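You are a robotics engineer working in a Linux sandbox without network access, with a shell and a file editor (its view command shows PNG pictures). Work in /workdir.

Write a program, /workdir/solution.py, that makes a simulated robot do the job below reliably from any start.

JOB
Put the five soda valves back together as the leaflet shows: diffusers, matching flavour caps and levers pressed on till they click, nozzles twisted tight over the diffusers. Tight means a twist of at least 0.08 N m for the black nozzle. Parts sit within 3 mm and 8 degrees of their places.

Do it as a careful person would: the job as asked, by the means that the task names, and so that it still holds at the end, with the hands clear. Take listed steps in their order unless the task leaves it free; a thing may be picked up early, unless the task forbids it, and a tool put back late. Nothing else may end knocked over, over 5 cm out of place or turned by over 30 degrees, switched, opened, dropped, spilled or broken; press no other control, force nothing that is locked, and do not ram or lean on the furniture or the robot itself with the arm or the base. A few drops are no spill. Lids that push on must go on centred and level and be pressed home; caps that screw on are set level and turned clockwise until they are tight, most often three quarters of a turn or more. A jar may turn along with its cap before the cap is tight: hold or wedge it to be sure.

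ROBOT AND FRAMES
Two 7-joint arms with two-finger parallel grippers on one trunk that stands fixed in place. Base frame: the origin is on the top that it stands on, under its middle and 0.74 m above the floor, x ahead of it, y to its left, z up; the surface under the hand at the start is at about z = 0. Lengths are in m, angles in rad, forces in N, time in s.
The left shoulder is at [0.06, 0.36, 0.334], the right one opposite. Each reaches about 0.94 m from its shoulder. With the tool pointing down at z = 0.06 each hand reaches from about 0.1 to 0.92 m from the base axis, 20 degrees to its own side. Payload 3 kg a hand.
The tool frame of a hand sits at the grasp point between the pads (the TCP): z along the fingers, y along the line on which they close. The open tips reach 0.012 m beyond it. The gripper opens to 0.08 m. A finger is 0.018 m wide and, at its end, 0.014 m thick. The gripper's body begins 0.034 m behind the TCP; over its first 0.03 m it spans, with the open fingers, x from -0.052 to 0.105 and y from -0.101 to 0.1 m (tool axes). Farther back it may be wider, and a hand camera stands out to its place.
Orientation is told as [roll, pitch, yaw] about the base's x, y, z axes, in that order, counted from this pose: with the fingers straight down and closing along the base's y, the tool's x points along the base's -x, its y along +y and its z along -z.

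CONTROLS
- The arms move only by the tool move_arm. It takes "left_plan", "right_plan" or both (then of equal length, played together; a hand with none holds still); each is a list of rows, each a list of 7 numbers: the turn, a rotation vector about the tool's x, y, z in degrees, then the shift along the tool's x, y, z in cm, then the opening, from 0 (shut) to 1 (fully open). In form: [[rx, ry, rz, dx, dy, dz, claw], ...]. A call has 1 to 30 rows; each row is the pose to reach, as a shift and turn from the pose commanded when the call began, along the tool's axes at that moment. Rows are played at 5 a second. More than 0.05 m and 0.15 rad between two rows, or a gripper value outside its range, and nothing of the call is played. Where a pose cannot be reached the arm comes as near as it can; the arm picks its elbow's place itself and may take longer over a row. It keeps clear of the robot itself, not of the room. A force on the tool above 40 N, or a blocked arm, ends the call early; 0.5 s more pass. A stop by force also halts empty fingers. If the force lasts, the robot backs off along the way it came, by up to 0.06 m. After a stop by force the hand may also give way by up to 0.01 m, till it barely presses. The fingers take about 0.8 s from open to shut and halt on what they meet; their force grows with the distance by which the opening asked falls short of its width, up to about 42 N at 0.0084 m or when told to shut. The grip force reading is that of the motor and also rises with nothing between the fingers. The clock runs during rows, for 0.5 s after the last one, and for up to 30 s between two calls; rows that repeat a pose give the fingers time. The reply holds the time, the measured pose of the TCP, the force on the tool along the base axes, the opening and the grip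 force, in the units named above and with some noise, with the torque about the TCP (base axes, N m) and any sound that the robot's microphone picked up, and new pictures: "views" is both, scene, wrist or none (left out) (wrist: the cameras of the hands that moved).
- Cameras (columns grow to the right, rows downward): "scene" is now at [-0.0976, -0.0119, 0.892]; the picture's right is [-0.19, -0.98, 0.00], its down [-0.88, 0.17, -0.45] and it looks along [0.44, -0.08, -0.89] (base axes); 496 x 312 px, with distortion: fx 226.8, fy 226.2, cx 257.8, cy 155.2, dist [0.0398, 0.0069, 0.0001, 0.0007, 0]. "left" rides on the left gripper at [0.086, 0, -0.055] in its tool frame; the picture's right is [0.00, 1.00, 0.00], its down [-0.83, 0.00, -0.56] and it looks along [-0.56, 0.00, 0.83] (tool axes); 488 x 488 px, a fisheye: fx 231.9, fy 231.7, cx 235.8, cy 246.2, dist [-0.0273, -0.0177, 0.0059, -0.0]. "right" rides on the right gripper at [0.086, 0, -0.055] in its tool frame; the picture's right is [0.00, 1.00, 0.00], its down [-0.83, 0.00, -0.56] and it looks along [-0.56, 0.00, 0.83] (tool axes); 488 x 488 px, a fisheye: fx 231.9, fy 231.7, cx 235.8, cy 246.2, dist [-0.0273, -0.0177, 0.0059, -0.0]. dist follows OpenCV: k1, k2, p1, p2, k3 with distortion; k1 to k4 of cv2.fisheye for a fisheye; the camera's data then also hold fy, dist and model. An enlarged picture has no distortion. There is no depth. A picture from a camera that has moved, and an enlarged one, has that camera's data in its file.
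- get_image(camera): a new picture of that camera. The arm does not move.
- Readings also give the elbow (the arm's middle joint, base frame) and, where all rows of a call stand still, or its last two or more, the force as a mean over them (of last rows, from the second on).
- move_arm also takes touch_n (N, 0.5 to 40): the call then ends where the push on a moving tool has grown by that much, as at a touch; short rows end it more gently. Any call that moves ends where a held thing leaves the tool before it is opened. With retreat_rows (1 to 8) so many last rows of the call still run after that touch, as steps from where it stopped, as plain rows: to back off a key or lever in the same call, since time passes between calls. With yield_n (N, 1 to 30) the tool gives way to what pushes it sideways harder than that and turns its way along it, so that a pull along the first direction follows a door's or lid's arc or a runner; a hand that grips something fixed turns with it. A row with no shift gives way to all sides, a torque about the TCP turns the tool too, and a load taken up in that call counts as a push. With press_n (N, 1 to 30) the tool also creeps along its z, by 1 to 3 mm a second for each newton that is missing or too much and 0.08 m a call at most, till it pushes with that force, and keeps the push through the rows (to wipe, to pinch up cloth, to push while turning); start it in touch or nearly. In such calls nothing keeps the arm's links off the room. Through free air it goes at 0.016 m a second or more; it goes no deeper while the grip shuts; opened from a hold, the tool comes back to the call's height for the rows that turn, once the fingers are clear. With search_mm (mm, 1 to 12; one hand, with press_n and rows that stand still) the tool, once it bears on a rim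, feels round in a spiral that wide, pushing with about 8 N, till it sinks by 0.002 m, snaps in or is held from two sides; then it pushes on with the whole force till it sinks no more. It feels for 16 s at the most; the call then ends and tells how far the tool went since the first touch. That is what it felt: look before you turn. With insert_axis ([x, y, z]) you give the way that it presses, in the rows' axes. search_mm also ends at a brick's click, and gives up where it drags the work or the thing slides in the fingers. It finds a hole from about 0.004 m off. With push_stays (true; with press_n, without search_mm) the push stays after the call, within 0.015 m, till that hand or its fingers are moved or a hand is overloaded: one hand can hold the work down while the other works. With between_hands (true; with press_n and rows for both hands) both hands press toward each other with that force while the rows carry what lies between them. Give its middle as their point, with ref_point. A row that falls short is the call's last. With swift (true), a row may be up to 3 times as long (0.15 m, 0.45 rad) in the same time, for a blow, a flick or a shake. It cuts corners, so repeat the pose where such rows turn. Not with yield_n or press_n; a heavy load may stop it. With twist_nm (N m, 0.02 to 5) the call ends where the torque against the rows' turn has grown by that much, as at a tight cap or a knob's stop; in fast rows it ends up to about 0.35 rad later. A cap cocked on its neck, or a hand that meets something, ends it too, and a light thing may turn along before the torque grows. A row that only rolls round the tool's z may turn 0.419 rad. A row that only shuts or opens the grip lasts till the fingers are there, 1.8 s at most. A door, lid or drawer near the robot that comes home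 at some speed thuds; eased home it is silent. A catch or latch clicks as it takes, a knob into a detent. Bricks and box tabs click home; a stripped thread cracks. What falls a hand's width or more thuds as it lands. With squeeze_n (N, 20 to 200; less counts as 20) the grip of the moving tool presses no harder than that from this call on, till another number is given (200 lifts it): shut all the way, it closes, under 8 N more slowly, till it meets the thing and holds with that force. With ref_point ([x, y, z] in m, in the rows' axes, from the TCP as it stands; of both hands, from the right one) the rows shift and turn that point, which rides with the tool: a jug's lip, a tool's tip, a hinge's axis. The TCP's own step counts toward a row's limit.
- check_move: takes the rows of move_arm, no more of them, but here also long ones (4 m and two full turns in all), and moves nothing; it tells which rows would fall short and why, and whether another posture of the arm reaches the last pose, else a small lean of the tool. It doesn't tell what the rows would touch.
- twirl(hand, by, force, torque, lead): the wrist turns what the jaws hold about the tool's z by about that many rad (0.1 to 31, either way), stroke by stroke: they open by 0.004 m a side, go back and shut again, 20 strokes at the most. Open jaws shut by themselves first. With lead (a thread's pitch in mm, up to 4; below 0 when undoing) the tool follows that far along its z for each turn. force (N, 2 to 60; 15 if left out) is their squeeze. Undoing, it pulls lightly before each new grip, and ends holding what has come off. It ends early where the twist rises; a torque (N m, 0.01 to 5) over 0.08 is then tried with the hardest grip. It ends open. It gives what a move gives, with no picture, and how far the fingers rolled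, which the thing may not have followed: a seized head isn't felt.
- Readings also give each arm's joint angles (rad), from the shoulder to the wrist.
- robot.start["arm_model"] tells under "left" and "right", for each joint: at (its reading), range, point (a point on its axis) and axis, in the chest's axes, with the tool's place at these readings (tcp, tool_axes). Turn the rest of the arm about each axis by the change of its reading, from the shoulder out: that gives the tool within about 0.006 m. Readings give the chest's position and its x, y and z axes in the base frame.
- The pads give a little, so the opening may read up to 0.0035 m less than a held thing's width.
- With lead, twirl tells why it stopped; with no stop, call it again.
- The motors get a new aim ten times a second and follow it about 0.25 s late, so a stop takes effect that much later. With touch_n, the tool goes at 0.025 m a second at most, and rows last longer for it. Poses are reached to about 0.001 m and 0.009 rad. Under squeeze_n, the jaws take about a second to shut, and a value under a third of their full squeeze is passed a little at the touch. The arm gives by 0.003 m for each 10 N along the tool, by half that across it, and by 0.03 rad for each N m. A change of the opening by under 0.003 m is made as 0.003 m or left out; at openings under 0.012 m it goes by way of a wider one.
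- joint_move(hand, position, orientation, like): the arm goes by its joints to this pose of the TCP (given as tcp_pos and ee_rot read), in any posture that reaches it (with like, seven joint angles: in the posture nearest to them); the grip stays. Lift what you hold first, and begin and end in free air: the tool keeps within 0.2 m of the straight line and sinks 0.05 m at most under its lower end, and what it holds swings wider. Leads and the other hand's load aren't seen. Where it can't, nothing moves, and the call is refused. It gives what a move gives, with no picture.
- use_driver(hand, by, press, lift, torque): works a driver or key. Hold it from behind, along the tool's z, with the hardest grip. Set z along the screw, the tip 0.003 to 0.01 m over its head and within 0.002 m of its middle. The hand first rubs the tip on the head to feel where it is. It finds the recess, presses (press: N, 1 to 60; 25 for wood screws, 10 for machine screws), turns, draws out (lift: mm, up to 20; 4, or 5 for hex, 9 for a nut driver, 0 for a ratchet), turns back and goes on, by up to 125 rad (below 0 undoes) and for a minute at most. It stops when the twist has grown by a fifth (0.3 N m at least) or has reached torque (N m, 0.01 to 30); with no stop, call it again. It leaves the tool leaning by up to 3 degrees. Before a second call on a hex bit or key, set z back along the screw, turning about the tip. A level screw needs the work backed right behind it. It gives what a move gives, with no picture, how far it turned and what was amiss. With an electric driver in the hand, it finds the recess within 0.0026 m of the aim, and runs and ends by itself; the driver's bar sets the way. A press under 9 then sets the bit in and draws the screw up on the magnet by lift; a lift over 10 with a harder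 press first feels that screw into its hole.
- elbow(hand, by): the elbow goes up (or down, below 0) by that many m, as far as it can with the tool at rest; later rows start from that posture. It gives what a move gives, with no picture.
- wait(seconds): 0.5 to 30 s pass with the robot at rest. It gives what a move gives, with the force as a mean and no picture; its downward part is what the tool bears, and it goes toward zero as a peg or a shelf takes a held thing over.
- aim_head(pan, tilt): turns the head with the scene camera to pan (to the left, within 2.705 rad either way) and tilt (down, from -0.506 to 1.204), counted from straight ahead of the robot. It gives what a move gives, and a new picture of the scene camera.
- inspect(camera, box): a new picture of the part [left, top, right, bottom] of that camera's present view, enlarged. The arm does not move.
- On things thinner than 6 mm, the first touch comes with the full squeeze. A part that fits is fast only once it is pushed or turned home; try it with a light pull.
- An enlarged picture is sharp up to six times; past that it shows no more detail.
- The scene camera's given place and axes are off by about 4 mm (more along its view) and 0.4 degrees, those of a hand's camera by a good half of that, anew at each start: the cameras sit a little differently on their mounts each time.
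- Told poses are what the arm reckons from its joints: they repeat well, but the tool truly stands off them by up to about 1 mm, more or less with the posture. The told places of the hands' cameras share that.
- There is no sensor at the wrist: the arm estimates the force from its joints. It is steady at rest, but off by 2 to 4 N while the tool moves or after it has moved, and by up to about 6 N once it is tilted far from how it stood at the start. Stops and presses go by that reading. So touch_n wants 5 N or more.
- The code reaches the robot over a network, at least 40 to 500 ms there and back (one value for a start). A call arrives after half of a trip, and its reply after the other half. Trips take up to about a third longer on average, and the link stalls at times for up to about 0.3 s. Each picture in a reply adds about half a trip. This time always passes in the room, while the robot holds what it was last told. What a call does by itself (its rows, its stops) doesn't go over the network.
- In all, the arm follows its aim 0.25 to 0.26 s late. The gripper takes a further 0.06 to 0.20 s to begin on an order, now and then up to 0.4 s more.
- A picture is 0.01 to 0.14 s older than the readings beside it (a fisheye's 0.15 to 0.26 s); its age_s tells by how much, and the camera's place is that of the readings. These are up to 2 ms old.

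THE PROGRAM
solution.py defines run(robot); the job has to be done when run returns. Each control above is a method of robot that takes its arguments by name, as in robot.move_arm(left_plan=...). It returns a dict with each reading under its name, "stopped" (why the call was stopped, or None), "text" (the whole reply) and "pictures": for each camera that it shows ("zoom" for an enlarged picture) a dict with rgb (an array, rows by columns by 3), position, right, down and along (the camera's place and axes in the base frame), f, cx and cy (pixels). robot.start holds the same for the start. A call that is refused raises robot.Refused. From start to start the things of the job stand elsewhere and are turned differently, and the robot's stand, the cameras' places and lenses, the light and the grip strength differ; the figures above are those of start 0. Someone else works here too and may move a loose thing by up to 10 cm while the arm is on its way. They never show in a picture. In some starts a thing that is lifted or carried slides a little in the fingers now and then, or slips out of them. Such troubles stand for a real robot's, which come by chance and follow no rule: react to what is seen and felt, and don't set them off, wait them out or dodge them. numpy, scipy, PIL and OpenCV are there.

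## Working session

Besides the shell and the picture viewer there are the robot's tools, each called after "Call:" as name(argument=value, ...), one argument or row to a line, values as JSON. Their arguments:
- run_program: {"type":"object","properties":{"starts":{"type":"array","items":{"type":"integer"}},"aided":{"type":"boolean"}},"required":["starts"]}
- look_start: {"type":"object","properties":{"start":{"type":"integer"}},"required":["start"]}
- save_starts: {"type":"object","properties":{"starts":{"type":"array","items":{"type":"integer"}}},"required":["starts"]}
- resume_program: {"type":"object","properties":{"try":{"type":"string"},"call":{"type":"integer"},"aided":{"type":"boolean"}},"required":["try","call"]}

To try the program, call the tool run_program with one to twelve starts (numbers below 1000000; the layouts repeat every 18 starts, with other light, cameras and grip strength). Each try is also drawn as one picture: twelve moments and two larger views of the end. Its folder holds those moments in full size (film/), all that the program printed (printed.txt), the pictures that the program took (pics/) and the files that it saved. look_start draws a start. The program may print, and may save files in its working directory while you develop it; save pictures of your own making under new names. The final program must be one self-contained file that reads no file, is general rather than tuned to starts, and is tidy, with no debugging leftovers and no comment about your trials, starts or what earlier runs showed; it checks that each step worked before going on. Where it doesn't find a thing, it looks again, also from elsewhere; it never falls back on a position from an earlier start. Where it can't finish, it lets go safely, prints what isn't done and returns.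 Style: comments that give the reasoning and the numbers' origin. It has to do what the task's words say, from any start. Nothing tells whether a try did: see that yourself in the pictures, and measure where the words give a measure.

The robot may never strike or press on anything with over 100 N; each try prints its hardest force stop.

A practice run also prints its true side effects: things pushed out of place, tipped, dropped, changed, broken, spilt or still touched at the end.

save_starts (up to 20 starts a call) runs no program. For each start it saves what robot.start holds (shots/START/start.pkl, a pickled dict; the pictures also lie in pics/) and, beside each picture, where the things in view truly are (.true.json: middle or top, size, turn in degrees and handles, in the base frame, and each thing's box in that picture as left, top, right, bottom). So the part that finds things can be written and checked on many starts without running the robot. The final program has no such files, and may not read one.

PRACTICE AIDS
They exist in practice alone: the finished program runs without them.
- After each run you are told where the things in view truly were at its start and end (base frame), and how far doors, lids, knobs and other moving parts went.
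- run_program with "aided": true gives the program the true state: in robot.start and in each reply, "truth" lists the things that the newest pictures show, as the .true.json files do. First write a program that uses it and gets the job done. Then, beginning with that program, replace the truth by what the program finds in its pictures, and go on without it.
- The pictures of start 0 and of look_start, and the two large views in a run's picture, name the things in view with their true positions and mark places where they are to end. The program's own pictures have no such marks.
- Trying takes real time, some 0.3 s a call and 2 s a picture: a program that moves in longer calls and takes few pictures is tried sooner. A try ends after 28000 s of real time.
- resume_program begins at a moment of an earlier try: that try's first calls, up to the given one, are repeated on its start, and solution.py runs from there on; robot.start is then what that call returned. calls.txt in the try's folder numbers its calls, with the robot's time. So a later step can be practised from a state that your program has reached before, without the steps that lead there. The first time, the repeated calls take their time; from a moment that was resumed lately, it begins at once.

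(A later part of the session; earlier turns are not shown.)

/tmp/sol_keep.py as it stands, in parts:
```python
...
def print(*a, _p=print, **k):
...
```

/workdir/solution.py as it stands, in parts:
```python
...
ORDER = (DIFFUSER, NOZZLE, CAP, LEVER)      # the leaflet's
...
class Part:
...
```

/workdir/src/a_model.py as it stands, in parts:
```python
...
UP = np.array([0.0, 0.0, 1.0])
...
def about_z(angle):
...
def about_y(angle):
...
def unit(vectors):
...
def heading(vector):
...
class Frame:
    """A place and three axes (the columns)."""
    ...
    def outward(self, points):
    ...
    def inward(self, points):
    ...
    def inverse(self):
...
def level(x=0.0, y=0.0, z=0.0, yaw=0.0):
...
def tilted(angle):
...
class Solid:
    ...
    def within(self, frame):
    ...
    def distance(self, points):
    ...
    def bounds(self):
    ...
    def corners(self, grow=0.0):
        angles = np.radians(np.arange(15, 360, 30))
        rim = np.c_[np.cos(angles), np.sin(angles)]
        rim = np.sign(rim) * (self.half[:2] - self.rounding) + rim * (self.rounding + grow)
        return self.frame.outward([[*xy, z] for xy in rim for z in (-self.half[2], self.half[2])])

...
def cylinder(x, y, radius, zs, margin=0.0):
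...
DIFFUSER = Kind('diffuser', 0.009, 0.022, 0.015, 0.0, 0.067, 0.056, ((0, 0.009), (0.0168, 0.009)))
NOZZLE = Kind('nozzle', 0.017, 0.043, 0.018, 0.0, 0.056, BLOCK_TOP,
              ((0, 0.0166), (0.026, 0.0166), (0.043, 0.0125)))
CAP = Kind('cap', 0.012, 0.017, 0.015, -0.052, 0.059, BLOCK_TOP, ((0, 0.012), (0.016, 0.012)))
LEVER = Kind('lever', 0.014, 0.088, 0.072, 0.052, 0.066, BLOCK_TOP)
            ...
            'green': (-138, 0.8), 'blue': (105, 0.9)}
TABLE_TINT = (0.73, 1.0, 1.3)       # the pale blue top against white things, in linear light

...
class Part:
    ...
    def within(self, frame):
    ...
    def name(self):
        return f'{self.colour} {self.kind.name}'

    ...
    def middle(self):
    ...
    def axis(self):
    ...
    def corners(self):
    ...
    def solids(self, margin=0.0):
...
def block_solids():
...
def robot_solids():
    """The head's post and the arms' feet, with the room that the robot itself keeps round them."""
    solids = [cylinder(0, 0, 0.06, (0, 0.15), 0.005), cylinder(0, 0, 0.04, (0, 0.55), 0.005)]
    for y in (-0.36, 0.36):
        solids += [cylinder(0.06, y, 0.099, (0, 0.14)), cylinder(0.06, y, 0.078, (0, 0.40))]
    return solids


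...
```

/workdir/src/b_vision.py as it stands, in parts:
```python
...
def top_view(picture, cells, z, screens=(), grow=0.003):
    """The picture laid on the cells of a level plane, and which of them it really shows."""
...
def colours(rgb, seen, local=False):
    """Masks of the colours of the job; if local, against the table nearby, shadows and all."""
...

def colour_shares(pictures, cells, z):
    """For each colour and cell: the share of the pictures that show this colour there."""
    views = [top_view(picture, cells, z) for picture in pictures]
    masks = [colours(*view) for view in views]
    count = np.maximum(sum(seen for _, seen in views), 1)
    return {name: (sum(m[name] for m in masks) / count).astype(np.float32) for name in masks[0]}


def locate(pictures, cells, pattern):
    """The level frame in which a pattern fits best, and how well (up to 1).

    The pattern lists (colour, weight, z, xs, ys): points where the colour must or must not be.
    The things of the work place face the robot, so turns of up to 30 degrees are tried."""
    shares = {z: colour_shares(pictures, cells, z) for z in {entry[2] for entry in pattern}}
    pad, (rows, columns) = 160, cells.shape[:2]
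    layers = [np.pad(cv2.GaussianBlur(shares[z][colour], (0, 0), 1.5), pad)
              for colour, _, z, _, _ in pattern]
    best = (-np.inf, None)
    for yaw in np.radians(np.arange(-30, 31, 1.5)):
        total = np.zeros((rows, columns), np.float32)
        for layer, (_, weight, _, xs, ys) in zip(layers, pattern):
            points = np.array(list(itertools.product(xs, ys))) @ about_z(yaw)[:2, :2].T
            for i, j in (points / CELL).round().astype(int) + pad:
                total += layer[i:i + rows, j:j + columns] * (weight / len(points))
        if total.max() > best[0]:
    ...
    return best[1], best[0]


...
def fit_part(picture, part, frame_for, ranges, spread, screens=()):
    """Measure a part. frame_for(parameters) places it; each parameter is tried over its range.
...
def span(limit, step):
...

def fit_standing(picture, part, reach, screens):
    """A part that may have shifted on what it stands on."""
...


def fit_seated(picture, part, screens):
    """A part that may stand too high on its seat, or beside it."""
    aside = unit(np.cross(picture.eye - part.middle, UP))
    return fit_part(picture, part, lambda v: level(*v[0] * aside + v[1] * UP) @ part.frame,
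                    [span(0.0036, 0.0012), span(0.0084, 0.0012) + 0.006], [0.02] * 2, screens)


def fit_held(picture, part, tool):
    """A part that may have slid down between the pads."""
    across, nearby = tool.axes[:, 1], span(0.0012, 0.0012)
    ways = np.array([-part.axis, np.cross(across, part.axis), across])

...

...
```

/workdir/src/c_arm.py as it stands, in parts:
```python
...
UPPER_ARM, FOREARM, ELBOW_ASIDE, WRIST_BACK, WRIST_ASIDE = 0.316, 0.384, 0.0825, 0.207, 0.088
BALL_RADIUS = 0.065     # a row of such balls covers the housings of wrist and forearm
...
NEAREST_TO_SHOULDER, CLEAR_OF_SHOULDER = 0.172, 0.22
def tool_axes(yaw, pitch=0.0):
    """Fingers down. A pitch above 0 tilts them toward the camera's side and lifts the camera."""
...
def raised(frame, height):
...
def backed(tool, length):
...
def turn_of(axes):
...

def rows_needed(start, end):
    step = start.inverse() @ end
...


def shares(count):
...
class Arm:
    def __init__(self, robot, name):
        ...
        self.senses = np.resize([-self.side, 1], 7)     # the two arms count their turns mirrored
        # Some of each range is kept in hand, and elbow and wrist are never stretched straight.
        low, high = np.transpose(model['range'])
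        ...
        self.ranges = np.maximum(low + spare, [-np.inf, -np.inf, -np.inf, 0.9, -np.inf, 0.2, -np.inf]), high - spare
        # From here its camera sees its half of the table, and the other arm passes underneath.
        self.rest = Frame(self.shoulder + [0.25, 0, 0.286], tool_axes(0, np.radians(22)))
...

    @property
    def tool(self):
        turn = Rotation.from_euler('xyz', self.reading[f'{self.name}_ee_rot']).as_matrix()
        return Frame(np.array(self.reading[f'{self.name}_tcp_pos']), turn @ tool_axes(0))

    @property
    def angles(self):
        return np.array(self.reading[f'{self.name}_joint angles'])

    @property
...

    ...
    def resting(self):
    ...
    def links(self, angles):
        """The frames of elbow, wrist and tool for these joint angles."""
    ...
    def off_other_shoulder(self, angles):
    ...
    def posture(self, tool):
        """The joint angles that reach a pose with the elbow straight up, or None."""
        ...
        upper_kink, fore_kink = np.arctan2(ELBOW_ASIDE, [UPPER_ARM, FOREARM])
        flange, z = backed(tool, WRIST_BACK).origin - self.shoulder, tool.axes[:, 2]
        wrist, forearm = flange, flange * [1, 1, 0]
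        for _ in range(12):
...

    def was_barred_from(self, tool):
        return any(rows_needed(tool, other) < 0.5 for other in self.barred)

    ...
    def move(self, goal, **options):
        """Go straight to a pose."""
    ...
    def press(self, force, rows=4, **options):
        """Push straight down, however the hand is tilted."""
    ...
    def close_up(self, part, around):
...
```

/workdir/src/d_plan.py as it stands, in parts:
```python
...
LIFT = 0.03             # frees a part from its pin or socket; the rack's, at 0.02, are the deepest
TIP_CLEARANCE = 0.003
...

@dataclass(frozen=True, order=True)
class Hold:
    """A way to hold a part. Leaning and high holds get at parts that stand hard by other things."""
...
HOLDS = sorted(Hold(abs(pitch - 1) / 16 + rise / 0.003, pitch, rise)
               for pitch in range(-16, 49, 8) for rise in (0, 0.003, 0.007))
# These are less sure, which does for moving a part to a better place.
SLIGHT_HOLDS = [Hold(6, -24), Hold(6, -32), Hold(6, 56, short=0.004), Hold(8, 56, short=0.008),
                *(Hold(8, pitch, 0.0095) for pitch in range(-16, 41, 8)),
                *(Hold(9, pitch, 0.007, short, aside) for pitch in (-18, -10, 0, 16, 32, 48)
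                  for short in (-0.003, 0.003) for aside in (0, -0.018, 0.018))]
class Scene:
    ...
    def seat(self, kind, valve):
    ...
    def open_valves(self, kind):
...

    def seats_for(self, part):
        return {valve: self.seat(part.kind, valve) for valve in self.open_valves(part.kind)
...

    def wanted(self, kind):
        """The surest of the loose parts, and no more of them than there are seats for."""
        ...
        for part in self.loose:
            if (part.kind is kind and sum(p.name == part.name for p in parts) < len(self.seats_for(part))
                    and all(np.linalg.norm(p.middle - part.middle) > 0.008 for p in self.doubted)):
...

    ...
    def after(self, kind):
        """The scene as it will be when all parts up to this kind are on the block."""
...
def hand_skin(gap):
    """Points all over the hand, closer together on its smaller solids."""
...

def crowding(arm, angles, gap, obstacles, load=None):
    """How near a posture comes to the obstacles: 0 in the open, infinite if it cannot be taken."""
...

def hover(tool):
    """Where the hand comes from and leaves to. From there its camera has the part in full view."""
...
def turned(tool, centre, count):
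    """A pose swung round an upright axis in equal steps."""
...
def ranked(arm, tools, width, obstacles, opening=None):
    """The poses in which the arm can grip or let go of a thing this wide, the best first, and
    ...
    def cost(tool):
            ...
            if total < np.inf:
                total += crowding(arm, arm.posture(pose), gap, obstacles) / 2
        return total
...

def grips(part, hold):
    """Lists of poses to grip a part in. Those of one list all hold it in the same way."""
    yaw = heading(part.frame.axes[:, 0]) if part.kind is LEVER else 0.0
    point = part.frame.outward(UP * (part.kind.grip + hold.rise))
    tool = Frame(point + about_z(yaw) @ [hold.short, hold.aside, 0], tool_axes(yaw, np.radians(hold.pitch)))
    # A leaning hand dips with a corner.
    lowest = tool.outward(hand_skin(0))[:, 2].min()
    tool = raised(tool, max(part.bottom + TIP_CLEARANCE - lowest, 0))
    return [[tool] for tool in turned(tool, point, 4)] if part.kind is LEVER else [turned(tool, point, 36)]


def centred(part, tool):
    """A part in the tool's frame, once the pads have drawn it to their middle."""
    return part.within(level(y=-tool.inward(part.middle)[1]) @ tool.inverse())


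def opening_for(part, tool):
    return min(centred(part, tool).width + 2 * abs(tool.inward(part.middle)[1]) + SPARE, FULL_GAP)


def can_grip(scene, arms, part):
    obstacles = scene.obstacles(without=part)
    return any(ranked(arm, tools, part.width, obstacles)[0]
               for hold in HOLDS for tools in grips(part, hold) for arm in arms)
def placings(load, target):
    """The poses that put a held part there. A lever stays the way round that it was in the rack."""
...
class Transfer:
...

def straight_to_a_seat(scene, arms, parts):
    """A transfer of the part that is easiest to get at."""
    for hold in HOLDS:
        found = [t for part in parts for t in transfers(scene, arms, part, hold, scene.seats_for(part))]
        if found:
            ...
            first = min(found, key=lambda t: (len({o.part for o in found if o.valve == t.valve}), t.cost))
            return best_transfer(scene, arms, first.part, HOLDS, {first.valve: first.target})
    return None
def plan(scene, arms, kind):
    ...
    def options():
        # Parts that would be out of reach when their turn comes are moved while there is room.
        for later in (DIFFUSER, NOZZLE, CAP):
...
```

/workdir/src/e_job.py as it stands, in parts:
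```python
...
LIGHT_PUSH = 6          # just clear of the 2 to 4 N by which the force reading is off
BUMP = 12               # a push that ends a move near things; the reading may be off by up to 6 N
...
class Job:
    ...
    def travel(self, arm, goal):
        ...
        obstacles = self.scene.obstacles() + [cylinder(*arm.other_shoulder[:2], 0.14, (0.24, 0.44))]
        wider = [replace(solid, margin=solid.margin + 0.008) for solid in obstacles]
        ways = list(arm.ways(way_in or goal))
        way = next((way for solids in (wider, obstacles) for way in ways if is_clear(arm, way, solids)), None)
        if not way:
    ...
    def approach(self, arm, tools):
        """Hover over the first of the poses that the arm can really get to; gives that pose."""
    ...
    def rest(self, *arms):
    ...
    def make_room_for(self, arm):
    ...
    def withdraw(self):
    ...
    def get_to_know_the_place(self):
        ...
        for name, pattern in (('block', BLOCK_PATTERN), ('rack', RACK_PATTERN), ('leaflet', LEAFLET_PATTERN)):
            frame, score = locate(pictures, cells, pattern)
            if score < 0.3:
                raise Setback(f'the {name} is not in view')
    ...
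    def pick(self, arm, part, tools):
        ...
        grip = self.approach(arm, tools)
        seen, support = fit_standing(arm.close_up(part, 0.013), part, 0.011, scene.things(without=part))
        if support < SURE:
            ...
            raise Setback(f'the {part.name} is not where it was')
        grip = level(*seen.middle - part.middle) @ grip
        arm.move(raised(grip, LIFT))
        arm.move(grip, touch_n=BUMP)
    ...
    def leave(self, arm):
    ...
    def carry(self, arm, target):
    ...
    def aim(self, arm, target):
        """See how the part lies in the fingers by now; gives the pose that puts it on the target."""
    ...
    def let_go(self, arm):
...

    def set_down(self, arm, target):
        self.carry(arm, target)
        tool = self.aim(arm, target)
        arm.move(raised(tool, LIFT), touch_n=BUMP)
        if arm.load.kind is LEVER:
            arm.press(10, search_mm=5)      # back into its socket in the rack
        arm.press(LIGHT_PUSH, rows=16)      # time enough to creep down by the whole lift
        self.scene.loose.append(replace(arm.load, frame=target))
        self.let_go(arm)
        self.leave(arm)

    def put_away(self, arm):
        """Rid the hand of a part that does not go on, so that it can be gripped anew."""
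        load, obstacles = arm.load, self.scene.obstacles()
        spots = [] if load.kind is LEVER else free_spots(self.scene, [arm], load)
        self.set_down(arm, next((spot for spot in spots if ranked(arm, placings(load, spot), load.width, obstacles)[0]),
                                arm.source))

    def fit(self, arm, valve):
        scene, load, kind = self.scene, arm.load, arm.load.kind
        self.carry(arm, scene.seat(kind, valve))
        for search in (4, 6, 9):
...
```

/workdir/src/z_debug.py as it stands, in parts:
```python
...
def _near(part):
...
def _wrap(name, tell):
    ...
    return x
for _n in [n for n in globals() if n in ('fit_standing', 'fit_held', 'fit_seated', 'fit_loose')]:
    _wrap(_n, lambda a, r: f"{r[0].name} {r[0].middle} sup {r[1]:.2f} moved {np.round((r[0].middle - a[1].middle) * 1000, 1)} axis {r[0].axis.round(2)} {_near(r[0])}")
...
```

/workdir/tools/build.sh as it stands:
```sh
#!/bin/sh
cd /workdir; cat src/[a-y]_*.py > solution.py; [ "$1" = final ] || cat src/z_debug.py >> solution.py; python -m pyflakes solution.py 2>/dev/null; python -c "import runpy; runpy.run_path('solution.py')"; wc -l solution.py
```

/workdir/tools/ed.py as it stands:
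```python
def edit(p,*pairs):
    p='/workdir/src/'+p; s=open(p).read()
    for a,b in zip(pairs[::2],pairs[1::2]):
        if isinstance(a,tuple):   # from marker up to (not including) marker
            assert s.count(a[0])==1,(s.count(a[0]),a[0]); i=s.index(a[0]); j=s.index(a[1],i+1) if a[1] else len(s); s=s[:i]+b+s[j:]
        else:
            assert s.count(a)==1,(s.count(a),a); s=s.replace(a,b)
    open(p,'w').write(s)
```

```bash
cd /workdir; cp -r src /tmp/src_024; cd tools && python3 - <<'E'
from ed import edit
edit('a_model.py',
'''    @property
    def bottom(self):''','''    @property
    def tilt(self):
        """To the nearest quarter turn: UPRIGHT, LYING or UPSIDE_DOWN."""
        return 90 * round(np.arccos(np.clip(self.axis[2], -1, 1)) * 2 / np.pi)

    @property
    def bottom(self):''',
'''    @property
    def name(self):
        return f'{self.colour} {self.kind.name}\'''','''    def resting(self, spot, tilt=0):
        """With its middle over a level spot, tilted by so many degrees toward the spot's x."""
        flat = level(yaw=np.pi / 2 if self.kind is LEVER else 0.0)
        part = replace(self, frame=tilted(np.radians(tilt)) @ flat)
        return part.within(spot @ level(-part.middle[0], 0, -part.bottom))

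    @property
    def name(self):
        return f'{self.colour} {self.kind.name}\'''',
'''TABLE_TINT =''','''UPRIGHT, LYING, UPSIDE_DOWN = 0, 90, 180
TABLE_TINT =''',
'''        angles = np.radians(np.arange(15, 360, 30))
''','''        angles = np.radians(np.arange(1, 360, 30))
''',
'''        solids += [cylinder(0.06, y, 0.099, (0, 0.14)), cylinder(0.06, y, 0.078, (0, 0.40))]
''','''        solids += [cylinder(0.06, y, radius, zs) for radius, zs in
                   ((0.092, (0, 0.04)), (0.099, (0.04, 0.14)), (0.078, (0.14, 0.40)))]
''')
edit('b_vision.py',
'''def colour_shares(pictures, cells, z):''','''def colour_shares(pictures, cells, z, screens=()):''',
'''    views = [top_view(picture, cells, z) for picture in pictures]
    masks = [colours(*view) for''','''    views = [top_view(picture, cells, z, screens) for picture in pictures]
    masks = [colours(*view) for''',
'''def locate(pictures, cells, pattern):''','''def locate(pictures, cells, pattern, screens=()):''',
'''colour_shares(pictures, cells, z) for z in''','''colour_shares(pictures, cells, z, screens) for z in''',
('''    return fit_part(picture, part, lambda v: level(*v[0] * aside''','''

def fit_held'''),
'''    results = [fit_part(picture, part, lambda v: level(*v[0] * aside + v[1] * UP) @ part.frame,
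                        [span(0.0036, 0.0012), heights], [0.02] * 2, screens)
               for heights in (span(0.0012, 0.0012), span(0.006, 0.0012) + 0.0084)]
    return max(results, key=lambda result: result[1])
''')
edit('c_arm.py',
('''        # Some of each range is kept''','''        # From here its camera'''),
'''        # Some of each range is kept in hand, and the elbow is never stretched straight.
        low, high = np.transpose(model['range'])
        self.ranges = (low + [0.3, 0.1, 0.1, 0.8, 0.2, 0.2, 0.12],
                       high - [0.3, 0.1, 0.1, 0.015, 0.2, 0.1, 0.12])
''',
('''        wrist, forearm = flange, flange * [1, 1, 0]''','''    def was_barred_from'''),
'''        across = unit(np.cross(UP, flange))
        in_plane = abs(z @ across) < 0.02
        wrist = flange - WRIST_ASIDE * unit(np.cross(z, across))
        for _ in range(12):
            length = np.linalg.norm(wrist)
            if not 0.1 < length < upper + fore:
                return None
            lean = np.arccos(wrist[2] / length) - corner(upper, length, fore) - upper_kink
            bend = np.pi - corner(upper, fore, length) + upper_kink + fore_kink
            axes = about_z(heading(wrist)) @ about_y(lean + bend)
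            # The wrist stands on the side from which the forearm comes, and that depends on it.
            before, wrist = wrist, flange - WRIST_ASIDE * unit(axes[:, 2] - (axes[:, 2] @ z) * z)
            if in_plane or np.linalg.norm(wrist - before) < 0.0003:
                break
        else:
            return None
        twist = 0.0 if in_plane else heading(z @ axes)
        hand = (axes @ about_z(twist)).T @ tool.axes
        nod, roll = np.arctan2(hand[0, 2], hand[2, 2]), np.arctan2(hand[1, 0], hand[1, 1])
        low, high = self.ranges
        angles = self.senses * [heading(before), lean, 0, bend, twist, nod, roll]
        angles = low + (angles - low) % (2 * np.pi)
        # A nearly straight wrist would have to whirl round to keep up a sideways lean.
        return angles if (angles < high).all() and (in_plane or nod > 0.2) else None

''',
'''def rows_needed(''','''def corner(a, b, opposite):
    """The angle between two sides of a triangle."""
    return np.arccos((a ** 2 + b ** 2 - opposite ** 2) / (2 * a * b))


def rows_needed(''')
edit('d_plan.py',
'''Hold(8, 56, short=0.008),
''','''Hold(8, 56, short=0.008),
                Hold(9, 60, short=0.006),
''',
('''    def seats_for(self, part):''','''    def wanted'''),
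'''    def valves_for(self, part):
        return [valve for valve in self.open_valves(part.kind)
                if part.kind is not CAP or self.flavours[valve] == part.colour]

''',
'len(self.seats_for(part))','len(self.valves_for(part))',
('''def crowding(''','''def hover('''),
'''def clearances(arm, angles, gap, obstacles, load=None):
    """The obstacles near a posture, each with the room that is left outside its margin."""
    carried = [solid.corners() for solid in load.solids()] if load else []
    skin = arm.links(angles)[2].outward(np.vstack([hand_skin(round(gap, 3)), *carried]))
    balls = arm.balls(angles)
    points, radii = np.vstack([skin, balls]), np.repeat([0, BALL_RADIUS], [len(skin), len(balls)])
    low, high = (points - radii[:, None]).min(0) - 0.03, (points + radii[:, None]).max(0) + 0.03
    bottoms = points[:, 2] - radii - 0.03
    for solid in obstacles:
        if (solid.bounds[0] < high).all() and (solid.bounds[1] > low).all():
            near = bottoms < solid.bounds[1][2]
            yield solid, (solid.distance(points[near]) - radii[near]).min() - solid.margin


def crowding(arm, tool, gap, obstacles):
    """How near a pose comes to the obstacles: 0 in the open, infinite if it cannot be taken."""
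    angles = arm.posture(tool)
    if angles is None or (apart := arm.off_other_shoulder(angles)) < NEAREST_TO_SHOULDER:
        return np.inf
    total = 300 * max(CLEAR_OF_SHOULDER - apart, 0)
    for _, room in clearances(arm, angles, gap, obstacles):
        if room < 0:
            return np.inf
        total += np.exp(-room / 0.005)
    return total


def is_clear(arm, postures, obstacles, spare):
    """Whether a way keeps this much room, or at least the room that there is at its start.
    It is tried in steps that move the hand by 0.02 at the most."""
    def rooms(angles):
        return clearances(arm, angles, max(arm.gap, arm.opening), obstacles, arm.load)

    least = {solid: min(room - 0.001, spare) for solid, room in rooms(postures[0])}
    steps = (start + share * (end - start) for start, end in itertools.pairwise(postures)
             for share in shares((np.abs(end - start) * [35, 35, 5, 25, 12, 12, 6]).max()))
    return all(arm.off_other_shoulder(angles) > CLEAR_OF_SHOULDER - 0.005
               and all(room > least.get(solid, spare) for solid, room in rooms(angles))
               for angles in steps)


''',
'crowding(arm, arm.posture(pose), gap, obstacles) / 2','crowding(arm, pose, gap, obstacles) / 2',
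('''def grips(part, hold):''','''def opening_for'''),
'''def grips(part, hold):
    """Lists of poses to grip a part in. Those of one list all hold it in the same way."""
    along = part.kind.grip + hold.rise
    point = part.frame.outward(UP * (part.kind.height - along if part.tilt == UPSIDE_DOWN else along))
    yaw = heading(part.axis if part.tilt == LYING else part.frame.axes[:, 0])
    tool = Frame(point + about_z(yaw) @ [hold.short, hold.aside, 0], tool_axes(yaw, np.radians(hold.pitch)))
    # A leaning hand dips with a corner.
    lowest = tool.outward(hand_skin(0))[:, 2].min()
    tool = raised(tool, max(part.bottom + TIP_CLEARANCE - lowest, 0))
    if part.tilt == LYING or part.kind is LEVER:
        return [[tool] for tool in turned(tool, point, 2 if part.tilt == LYING else 4)]
    return [turned(tool, point, 36)]


def centred(part, tool):
    """A part in the tool's frame, once the pads have drawn it to their middle. A round one may
    be said to face any way, so its y is laid along the tool's."""
    load = part.within(level(y=-tool.inward(part.middle)[1]) @ tool.inverse())
    spin = 0.0 if part.kind is LEVER else heading(load.frame.axes[1]) - np.pi / 2
    return replace(load, frame=load.frame @ level(yaw=spin))


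''',
('''@dataclass
class Transfer:''','''def straight_to_a_seat'''),
'''def landing(load, spot):
    """How a held part is set down on the table: as nearly upright as the hand can lean. Each
    part rights itself from 20 degrees off, so a hand that leans through 70 gains a quarter turn."""
    tilts = (LYING,) if load.kind is LEVER else (0, 10, 20, 90, 100, 110, 180)
    frames = [load.resting(spot, side * tilt).frame for tilt in tilts for side in (1, -1)]
    return max(frames, key=lambda frame: (frame @ load.frame.inverse()).outward(hand_skin(0))[:, 2].min() > 0.0015)


@dataclass
class Transfer:
    cost: float
    arm: Arm
    part: Part
    grips: list
    target: Frame
    valve: int | None = None


def transfers(scene, arms, part, hold, valves=(), spots=()):
    """All ways to bring a part in one hold to one of the valves or of the spots on the table."""
    obstacles = scene.obstacles(without=part)
    for arm, tools in itertools.product(arms, grips(part, hold)):
        load = centred(part, tools[0])
        tools, grip_cost = ranked(arm, tools, load.width, obstacles, opening_for(part, tools[0]))
        if not tools:
            continue
        if part.kind is LEVER:
            grip_cost += 100 * load.width   # its flat faces give a surer hold than its edges
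        targets = {scene.seat(part.kind, valve): valve for valve in valves}
        for target in [*targets, *(landing(load, spot) for spot in spots)]:
            places, cost = ranked(arm, placings(load, target), load.width, obstacles)
            # Each quarter turn that is left to do takes another transfer.
            cost += 10 * np.arccos(np.clip(target.axes[2, 2], -1, 1))
            if places:
                yield Transfer(hold.cost + grip_cost + cost, arm, part, tools, target, targets.get(target))


def best_transfer(scene, arms, part, holds, **destinations):
    best = None
    for hold in holds:
        if best and best.cost < hold.cost + 1.5:     # table and seat alone make up about 1.5
            break
        best = min(filter(None, [best, *transfers(scene, arms, part, hold, **destinations)]),
                   key=lambda transfer: transfer.cost, default=None)
    return best


def free_spots(scene, arms, part):
    """The two roomiest places on the table that are in easy reach of all these arms."""
    (_, right), (back, left) = scene.table
    points = np.array(list(itertools.product(np.arange(0.1, back, 0.02), np.arange(right, left, 0.02), [0.01])))
    room = np.min([solid.distance(points) for solid in scene.obstacles(without=part)
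                   if solid.bounds[1][2] > 0], axis=0)
    # An upright hand gets to the table from 0.32 to 0.78 off its shoulder.
    strain = np.max([np.abs(np.hypot(*(points - arm.shoulder)[:, :2].T) - 0.55) for arm in arms], axis=0)
    worth = np.where((strain < 0.23) & (room > 0.05), np.minimum(room, 0.15) - 0.1 * strain, 0)
    spots = []
    while worth.any() and len(spots) < 2:
        spots.append(level(*points[worth.argmax(), :2]))
        worth[np.linalg.norm(points - spots[-1].origin, axis=1) < 0.1] = 0
    return spots


def relocation(scene, arms, part):
    """A transfer to a free spot from which the part can go on to its seat."""
    upright, obstacles = part.resting(level()), scene.obstacles(without=part)
    load = centred(upright, grips(upright, HOLDS[0])[0][0])
    places = [tool for valve in scene.valves_for(part) for tool in placings(load, scene.seat(part.kind, valve))]
    able = [arm for arm in arms if ranked(arm, places, load.width, obstacles)[0]]
    spots = [spot for arm in arms for spot in free_spots(scene, [arm] if arm in able else arms, part)]
    return best_transfer(scene, arms, part, HOLDS + SLIGHT_HOLDS, spots=spots)


''',
'transfers(scene, arms, part, hold, scene.seats_for(part))]','transfers(scene, arms, part, hold, scene.valves_for(part))]',
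'HOLDS, {first.valve: first.target})','HOLDS, valves=[first.valve])',
('''        # Parts that would be out of reach''',None),
'''        # Fallen parts are set up, and those that would be out of reach when their turn comes
        # are moved while there is room.
        movable = [part for other in (DIFFUSER, NOZZLE, CAP) for part in scene.wanted(other)]
        yield from (relocation(scene, arms, part) for part in movable
                    if part.tilt != UPRIGHT or not can_grip(scene.after(part.kind), arms, part))
        parts = scene.wanted(kind)
        # A lever does not stand by itself, so a fallen one goes on as it can be taken up.
        yield straight_to_a_seat(scene, arms, [part for part in parts if part.tilt == UPRIGHT or kind is LEVER])
        # What is left has to change hands, or is hemmed in by a neighbour.
        movable += [part for part in scene.wanted(LEVER) if part.tilt == LYING]
        apart = {other: min((np.linalg.norm(other.middle - part.middle) for part in parts), default=1)
                 for other in movable}
        yield from (relocation(scene, arms, other) for other in sorted(apart, key=apart.get) if apart[other] < 0.12)

    return next(filter(None, options()), None)
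''')
edit('e_job.py',
'''        wider = [replace(solid, margin=solid.margin + 0.008) for solid in obstacles]
''','',
'for solids in (wider, obstacles) for way in ways if is_clear(arm, way, solids))','for spare in (0.008, 0) for way in ways if is_clear(arm, way, obstacles, spare))',
'''            frame, score = locate(pictures, cells, pattern)
''','''            # The block is as pale and as wide as the leaflet, so once found it is left out.
            screens = [block_solids()[1].within(block) for block in frames[:1]]
            frame, score = locate(pictures, cells, pattern, screens)
''',
('''    def set_down(self''','''    def fit(self'''),
'''    def set_down(self, arm, target):
        target = self.carry(arm, target) @ arm.load.frame
        part = replace(arm.load, frame=target)
        arm.move(raised(self.aim(arm, target), LIFT), touch_n=BUMP)
        if part.kind is LEVER and part.tilt == UPRIGHT:
            arm.press(10, search_mm=5)      # back into its socket in the rack
        else:
            part = part.resting(level(*part.middle[:2], part.bottom, heading(part.axis)), part.tilt)
        arm.press(LIGHT_PUSH, rows=16)      # time enough to creep down by the whole lift
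        self.scene.loose.insert(0, part)
        self.let_go(arm)
        self.leave(arm)

    def put_away(self, arm):
        """Rid the hand of a part that does not go on, so that it can be gripped anew."""
        load, obstacles = arm.load, self.scene.obstacles()
        targets = [landing(load, spot) for spot in free_spots(self.scene, [arm], load) if load.kind is not LEVER]
        self.set_down(arm, next((target for target in targets
                                 if ranked(arm, placings(load, target), load.width, obstacles)[0]), arm.source))

''')
E
cd ..; tools/build.sh; cat > /tmp/ik.py <<'E'
exec(open('/workdir/tools/dev.py').read())
old={}
for f in sorted(glob.glob('/tmp/src_024/[a-c]_*.py')): exec(open(f).read(),old)
class R: start=pickle.load(open('/workdir/shots/100/start.pkl','rb'))
rng=np.random.default_rng(0); n=[0,0,0,0]; err=0; e2=0
for k in range(4000):
    h=('left','right')[k%2]; a,b=Arm(R,h),old['Arm'](R,h)
    t=Frame(rng.uniform([0.05,-.6,0.01],[.75,.6,.3]),tool_axes(rng.uniform(-3.2,3.2),rng.choice([0,rng.uniform(-.55,1)])))
    p,q=a.posture(t),b.posture(t); n[(p is not None)*2+(q is not None)]+=1
    if p is not None:
        f=a.links(p)[2]; err=max(err,np.linalg.norm(f.origin-t.origin)); e2=max(e2,np.linalg.norm(turn_of(f.axes.T@t.axes)))
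print('none,old only,new only,both',n,err,e2)
E
python3 /tmp/ik.py
```

```text
1749 solution.py
none,old only,new only,both [1936, 1, 77, 1986] 0.004138179825659832 0.019991539796084572
```

```bash
cd /workdir/tools && python3 - <<'E'
from ed import edit
edit('c_arm.py',
('''        flange, z = backed(tool''','''        wrist = flange - WRIST_ASIDE * unit(np.cross'''),
'''        across, z = unit(np.cross(UP, tool.origin - self.shoulder)), tool.axes[:, 2]
        if in_plane := abs(z @ across) < 0.015:     # it leans sideways by no more than a pose's error
            z = z - (z @ across) * across
        flange = tool.origin - WRIST_BACK * z - self.shoulder
''')
edit('b_vision.py',
('''def fit_standing(''','''def fit_seated'''),
'''def fit_resting(picture, part, screens):
    """A loose part whose place is known to 0.011 and, if it lies, its heading to 15 degrees."""
    pivot = level(*part.frame.outward(UP * part.kind.grip))
    turns = span(0.24, 0.12) if part.tilt == LYING else [0.0]
    own = pivot.inverse() @ part.frame
    return fit_part(picture, part, lambda v: pivot @ level(*v[:2], 0, v[2]) @ own,
                    [span(0.011, 0.0012)] * 2 + [turns], [0.02, 0.02, max(turns) + 1e-4], screens)


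''')
edit('e_job.py',
'''fit_standing(arm.close_up(part, 0.013), part, 0.011, scene''','''fit_resting(arm.close_up(part, 0.013), part, scene''',
'''        grip = level(*seen.middle - part.middle) @ grip
        arm.move(raised(grip, LIFT))''','''        grip = seen.frame @ part.frame.inverse() @ grip
        arm.move(raised(grip, LIFT))''')
edit('z_debug.py',"'fit_standing'","'fit_resting'")
E
cat > /workdir/tools/stage.py <<'E'

def stage_move(job, part, tilts):
    """pick at a steep pitch and set down at one of these tilts"""
    sc = job.scene; obs = sc.obstacles(without=part)
    for hold in (Hold(0, 48, 0.003), Hold(0, 48, 0.007), Hold(0, -32, 0.003)):
        for arm in job.arms:
            for tools in grips(part, hold):
                load = centred(part, tools[0])
                if part.kind is LEVER and load.width < 0.02: continue
                ok, _ = ranked(arm, tools, load.width, obs)
                if not ok: continue
                for spot in free_spots(sc, [arm], part):
                    for t in tilts:
                        target = load.resting(spot, t).frame
                        if ranked(arm, placings(load, target), load.width, obs)[0]:
                            print('stage', part.name, arm.name, hold, t, spot.origin)
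                            job.make_room_for(arm); job.pick(arm, part, ok); job.set_down(arm, target)
                            return arm, sc.loose[0]
    return None, part

def snap(pic, part, tag): return None
_wrap('snap', lambda a, r: f'{a[2]} {a[1].name} {a[1].middle} {a[1].axis.round(2)} {_near(a[1])}')

def photograph(job, arm, part):
    obs = job.scene.obstacles(without=part); up = part.resting(level(*part.middle[:2]))
    if part.kind is LEVER: up = Part(NOZZLE, 'black', level(*part.frame.outward(UP * .07)[:2]))
    for pitch, k in ((0, 0), (0, 8), (0, 16), (32, 3)):
        tools = ranked(arm, grips(up, Hold(0, pitch))[0], up.width, obs)[0]
        if tools:
            with suppress(Barred):
                job.approach(arm, tools[min(k, len(tools) - 1):])
                snap(arm.close_up(part, 0.016), part, 'near')
    job.rest(arm)
    for a in job.arms:
        with suppress(Setback): snap(a.close_up(part, 0.02), part, 'rest')

def _run(robot):
    job = Job(robot); job.get_to_know_the_place(); sc = job.scene
    k = int(abs(robot.start['left_tcp_pos'][0]) * 1e4)
    for kind in [ORDER[(k + i) % 3] for i in range(3)] + [LEVER]:
      try:
        for part in sc.wanted(kind):
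            arm, part = stage_move(job, part, (90, -90, 80, -80, 70, -70))
            if arm: break
        else: print('no staging', kind.name); continue
        photograph(job, arm, part)
        if kind is not LEVER:
            arm, part = stage_move(job, part, (180, 170, -170, 160, -160))
            if arm: photograph(job, arm, part)
            else: print('no flip', kind.name)
      except Setback as s:
        print('setback', s); job.withdraw()
E
cd /workdir; tools/build.sh; cat tools/stage.py >> solution.py; python3 /tmp/ik.py
```

```text
1753 solution.py
none,old only,new only,both [1937, 1, 76, 1986] 0.00029955209393019004 0.01473924646887403
```

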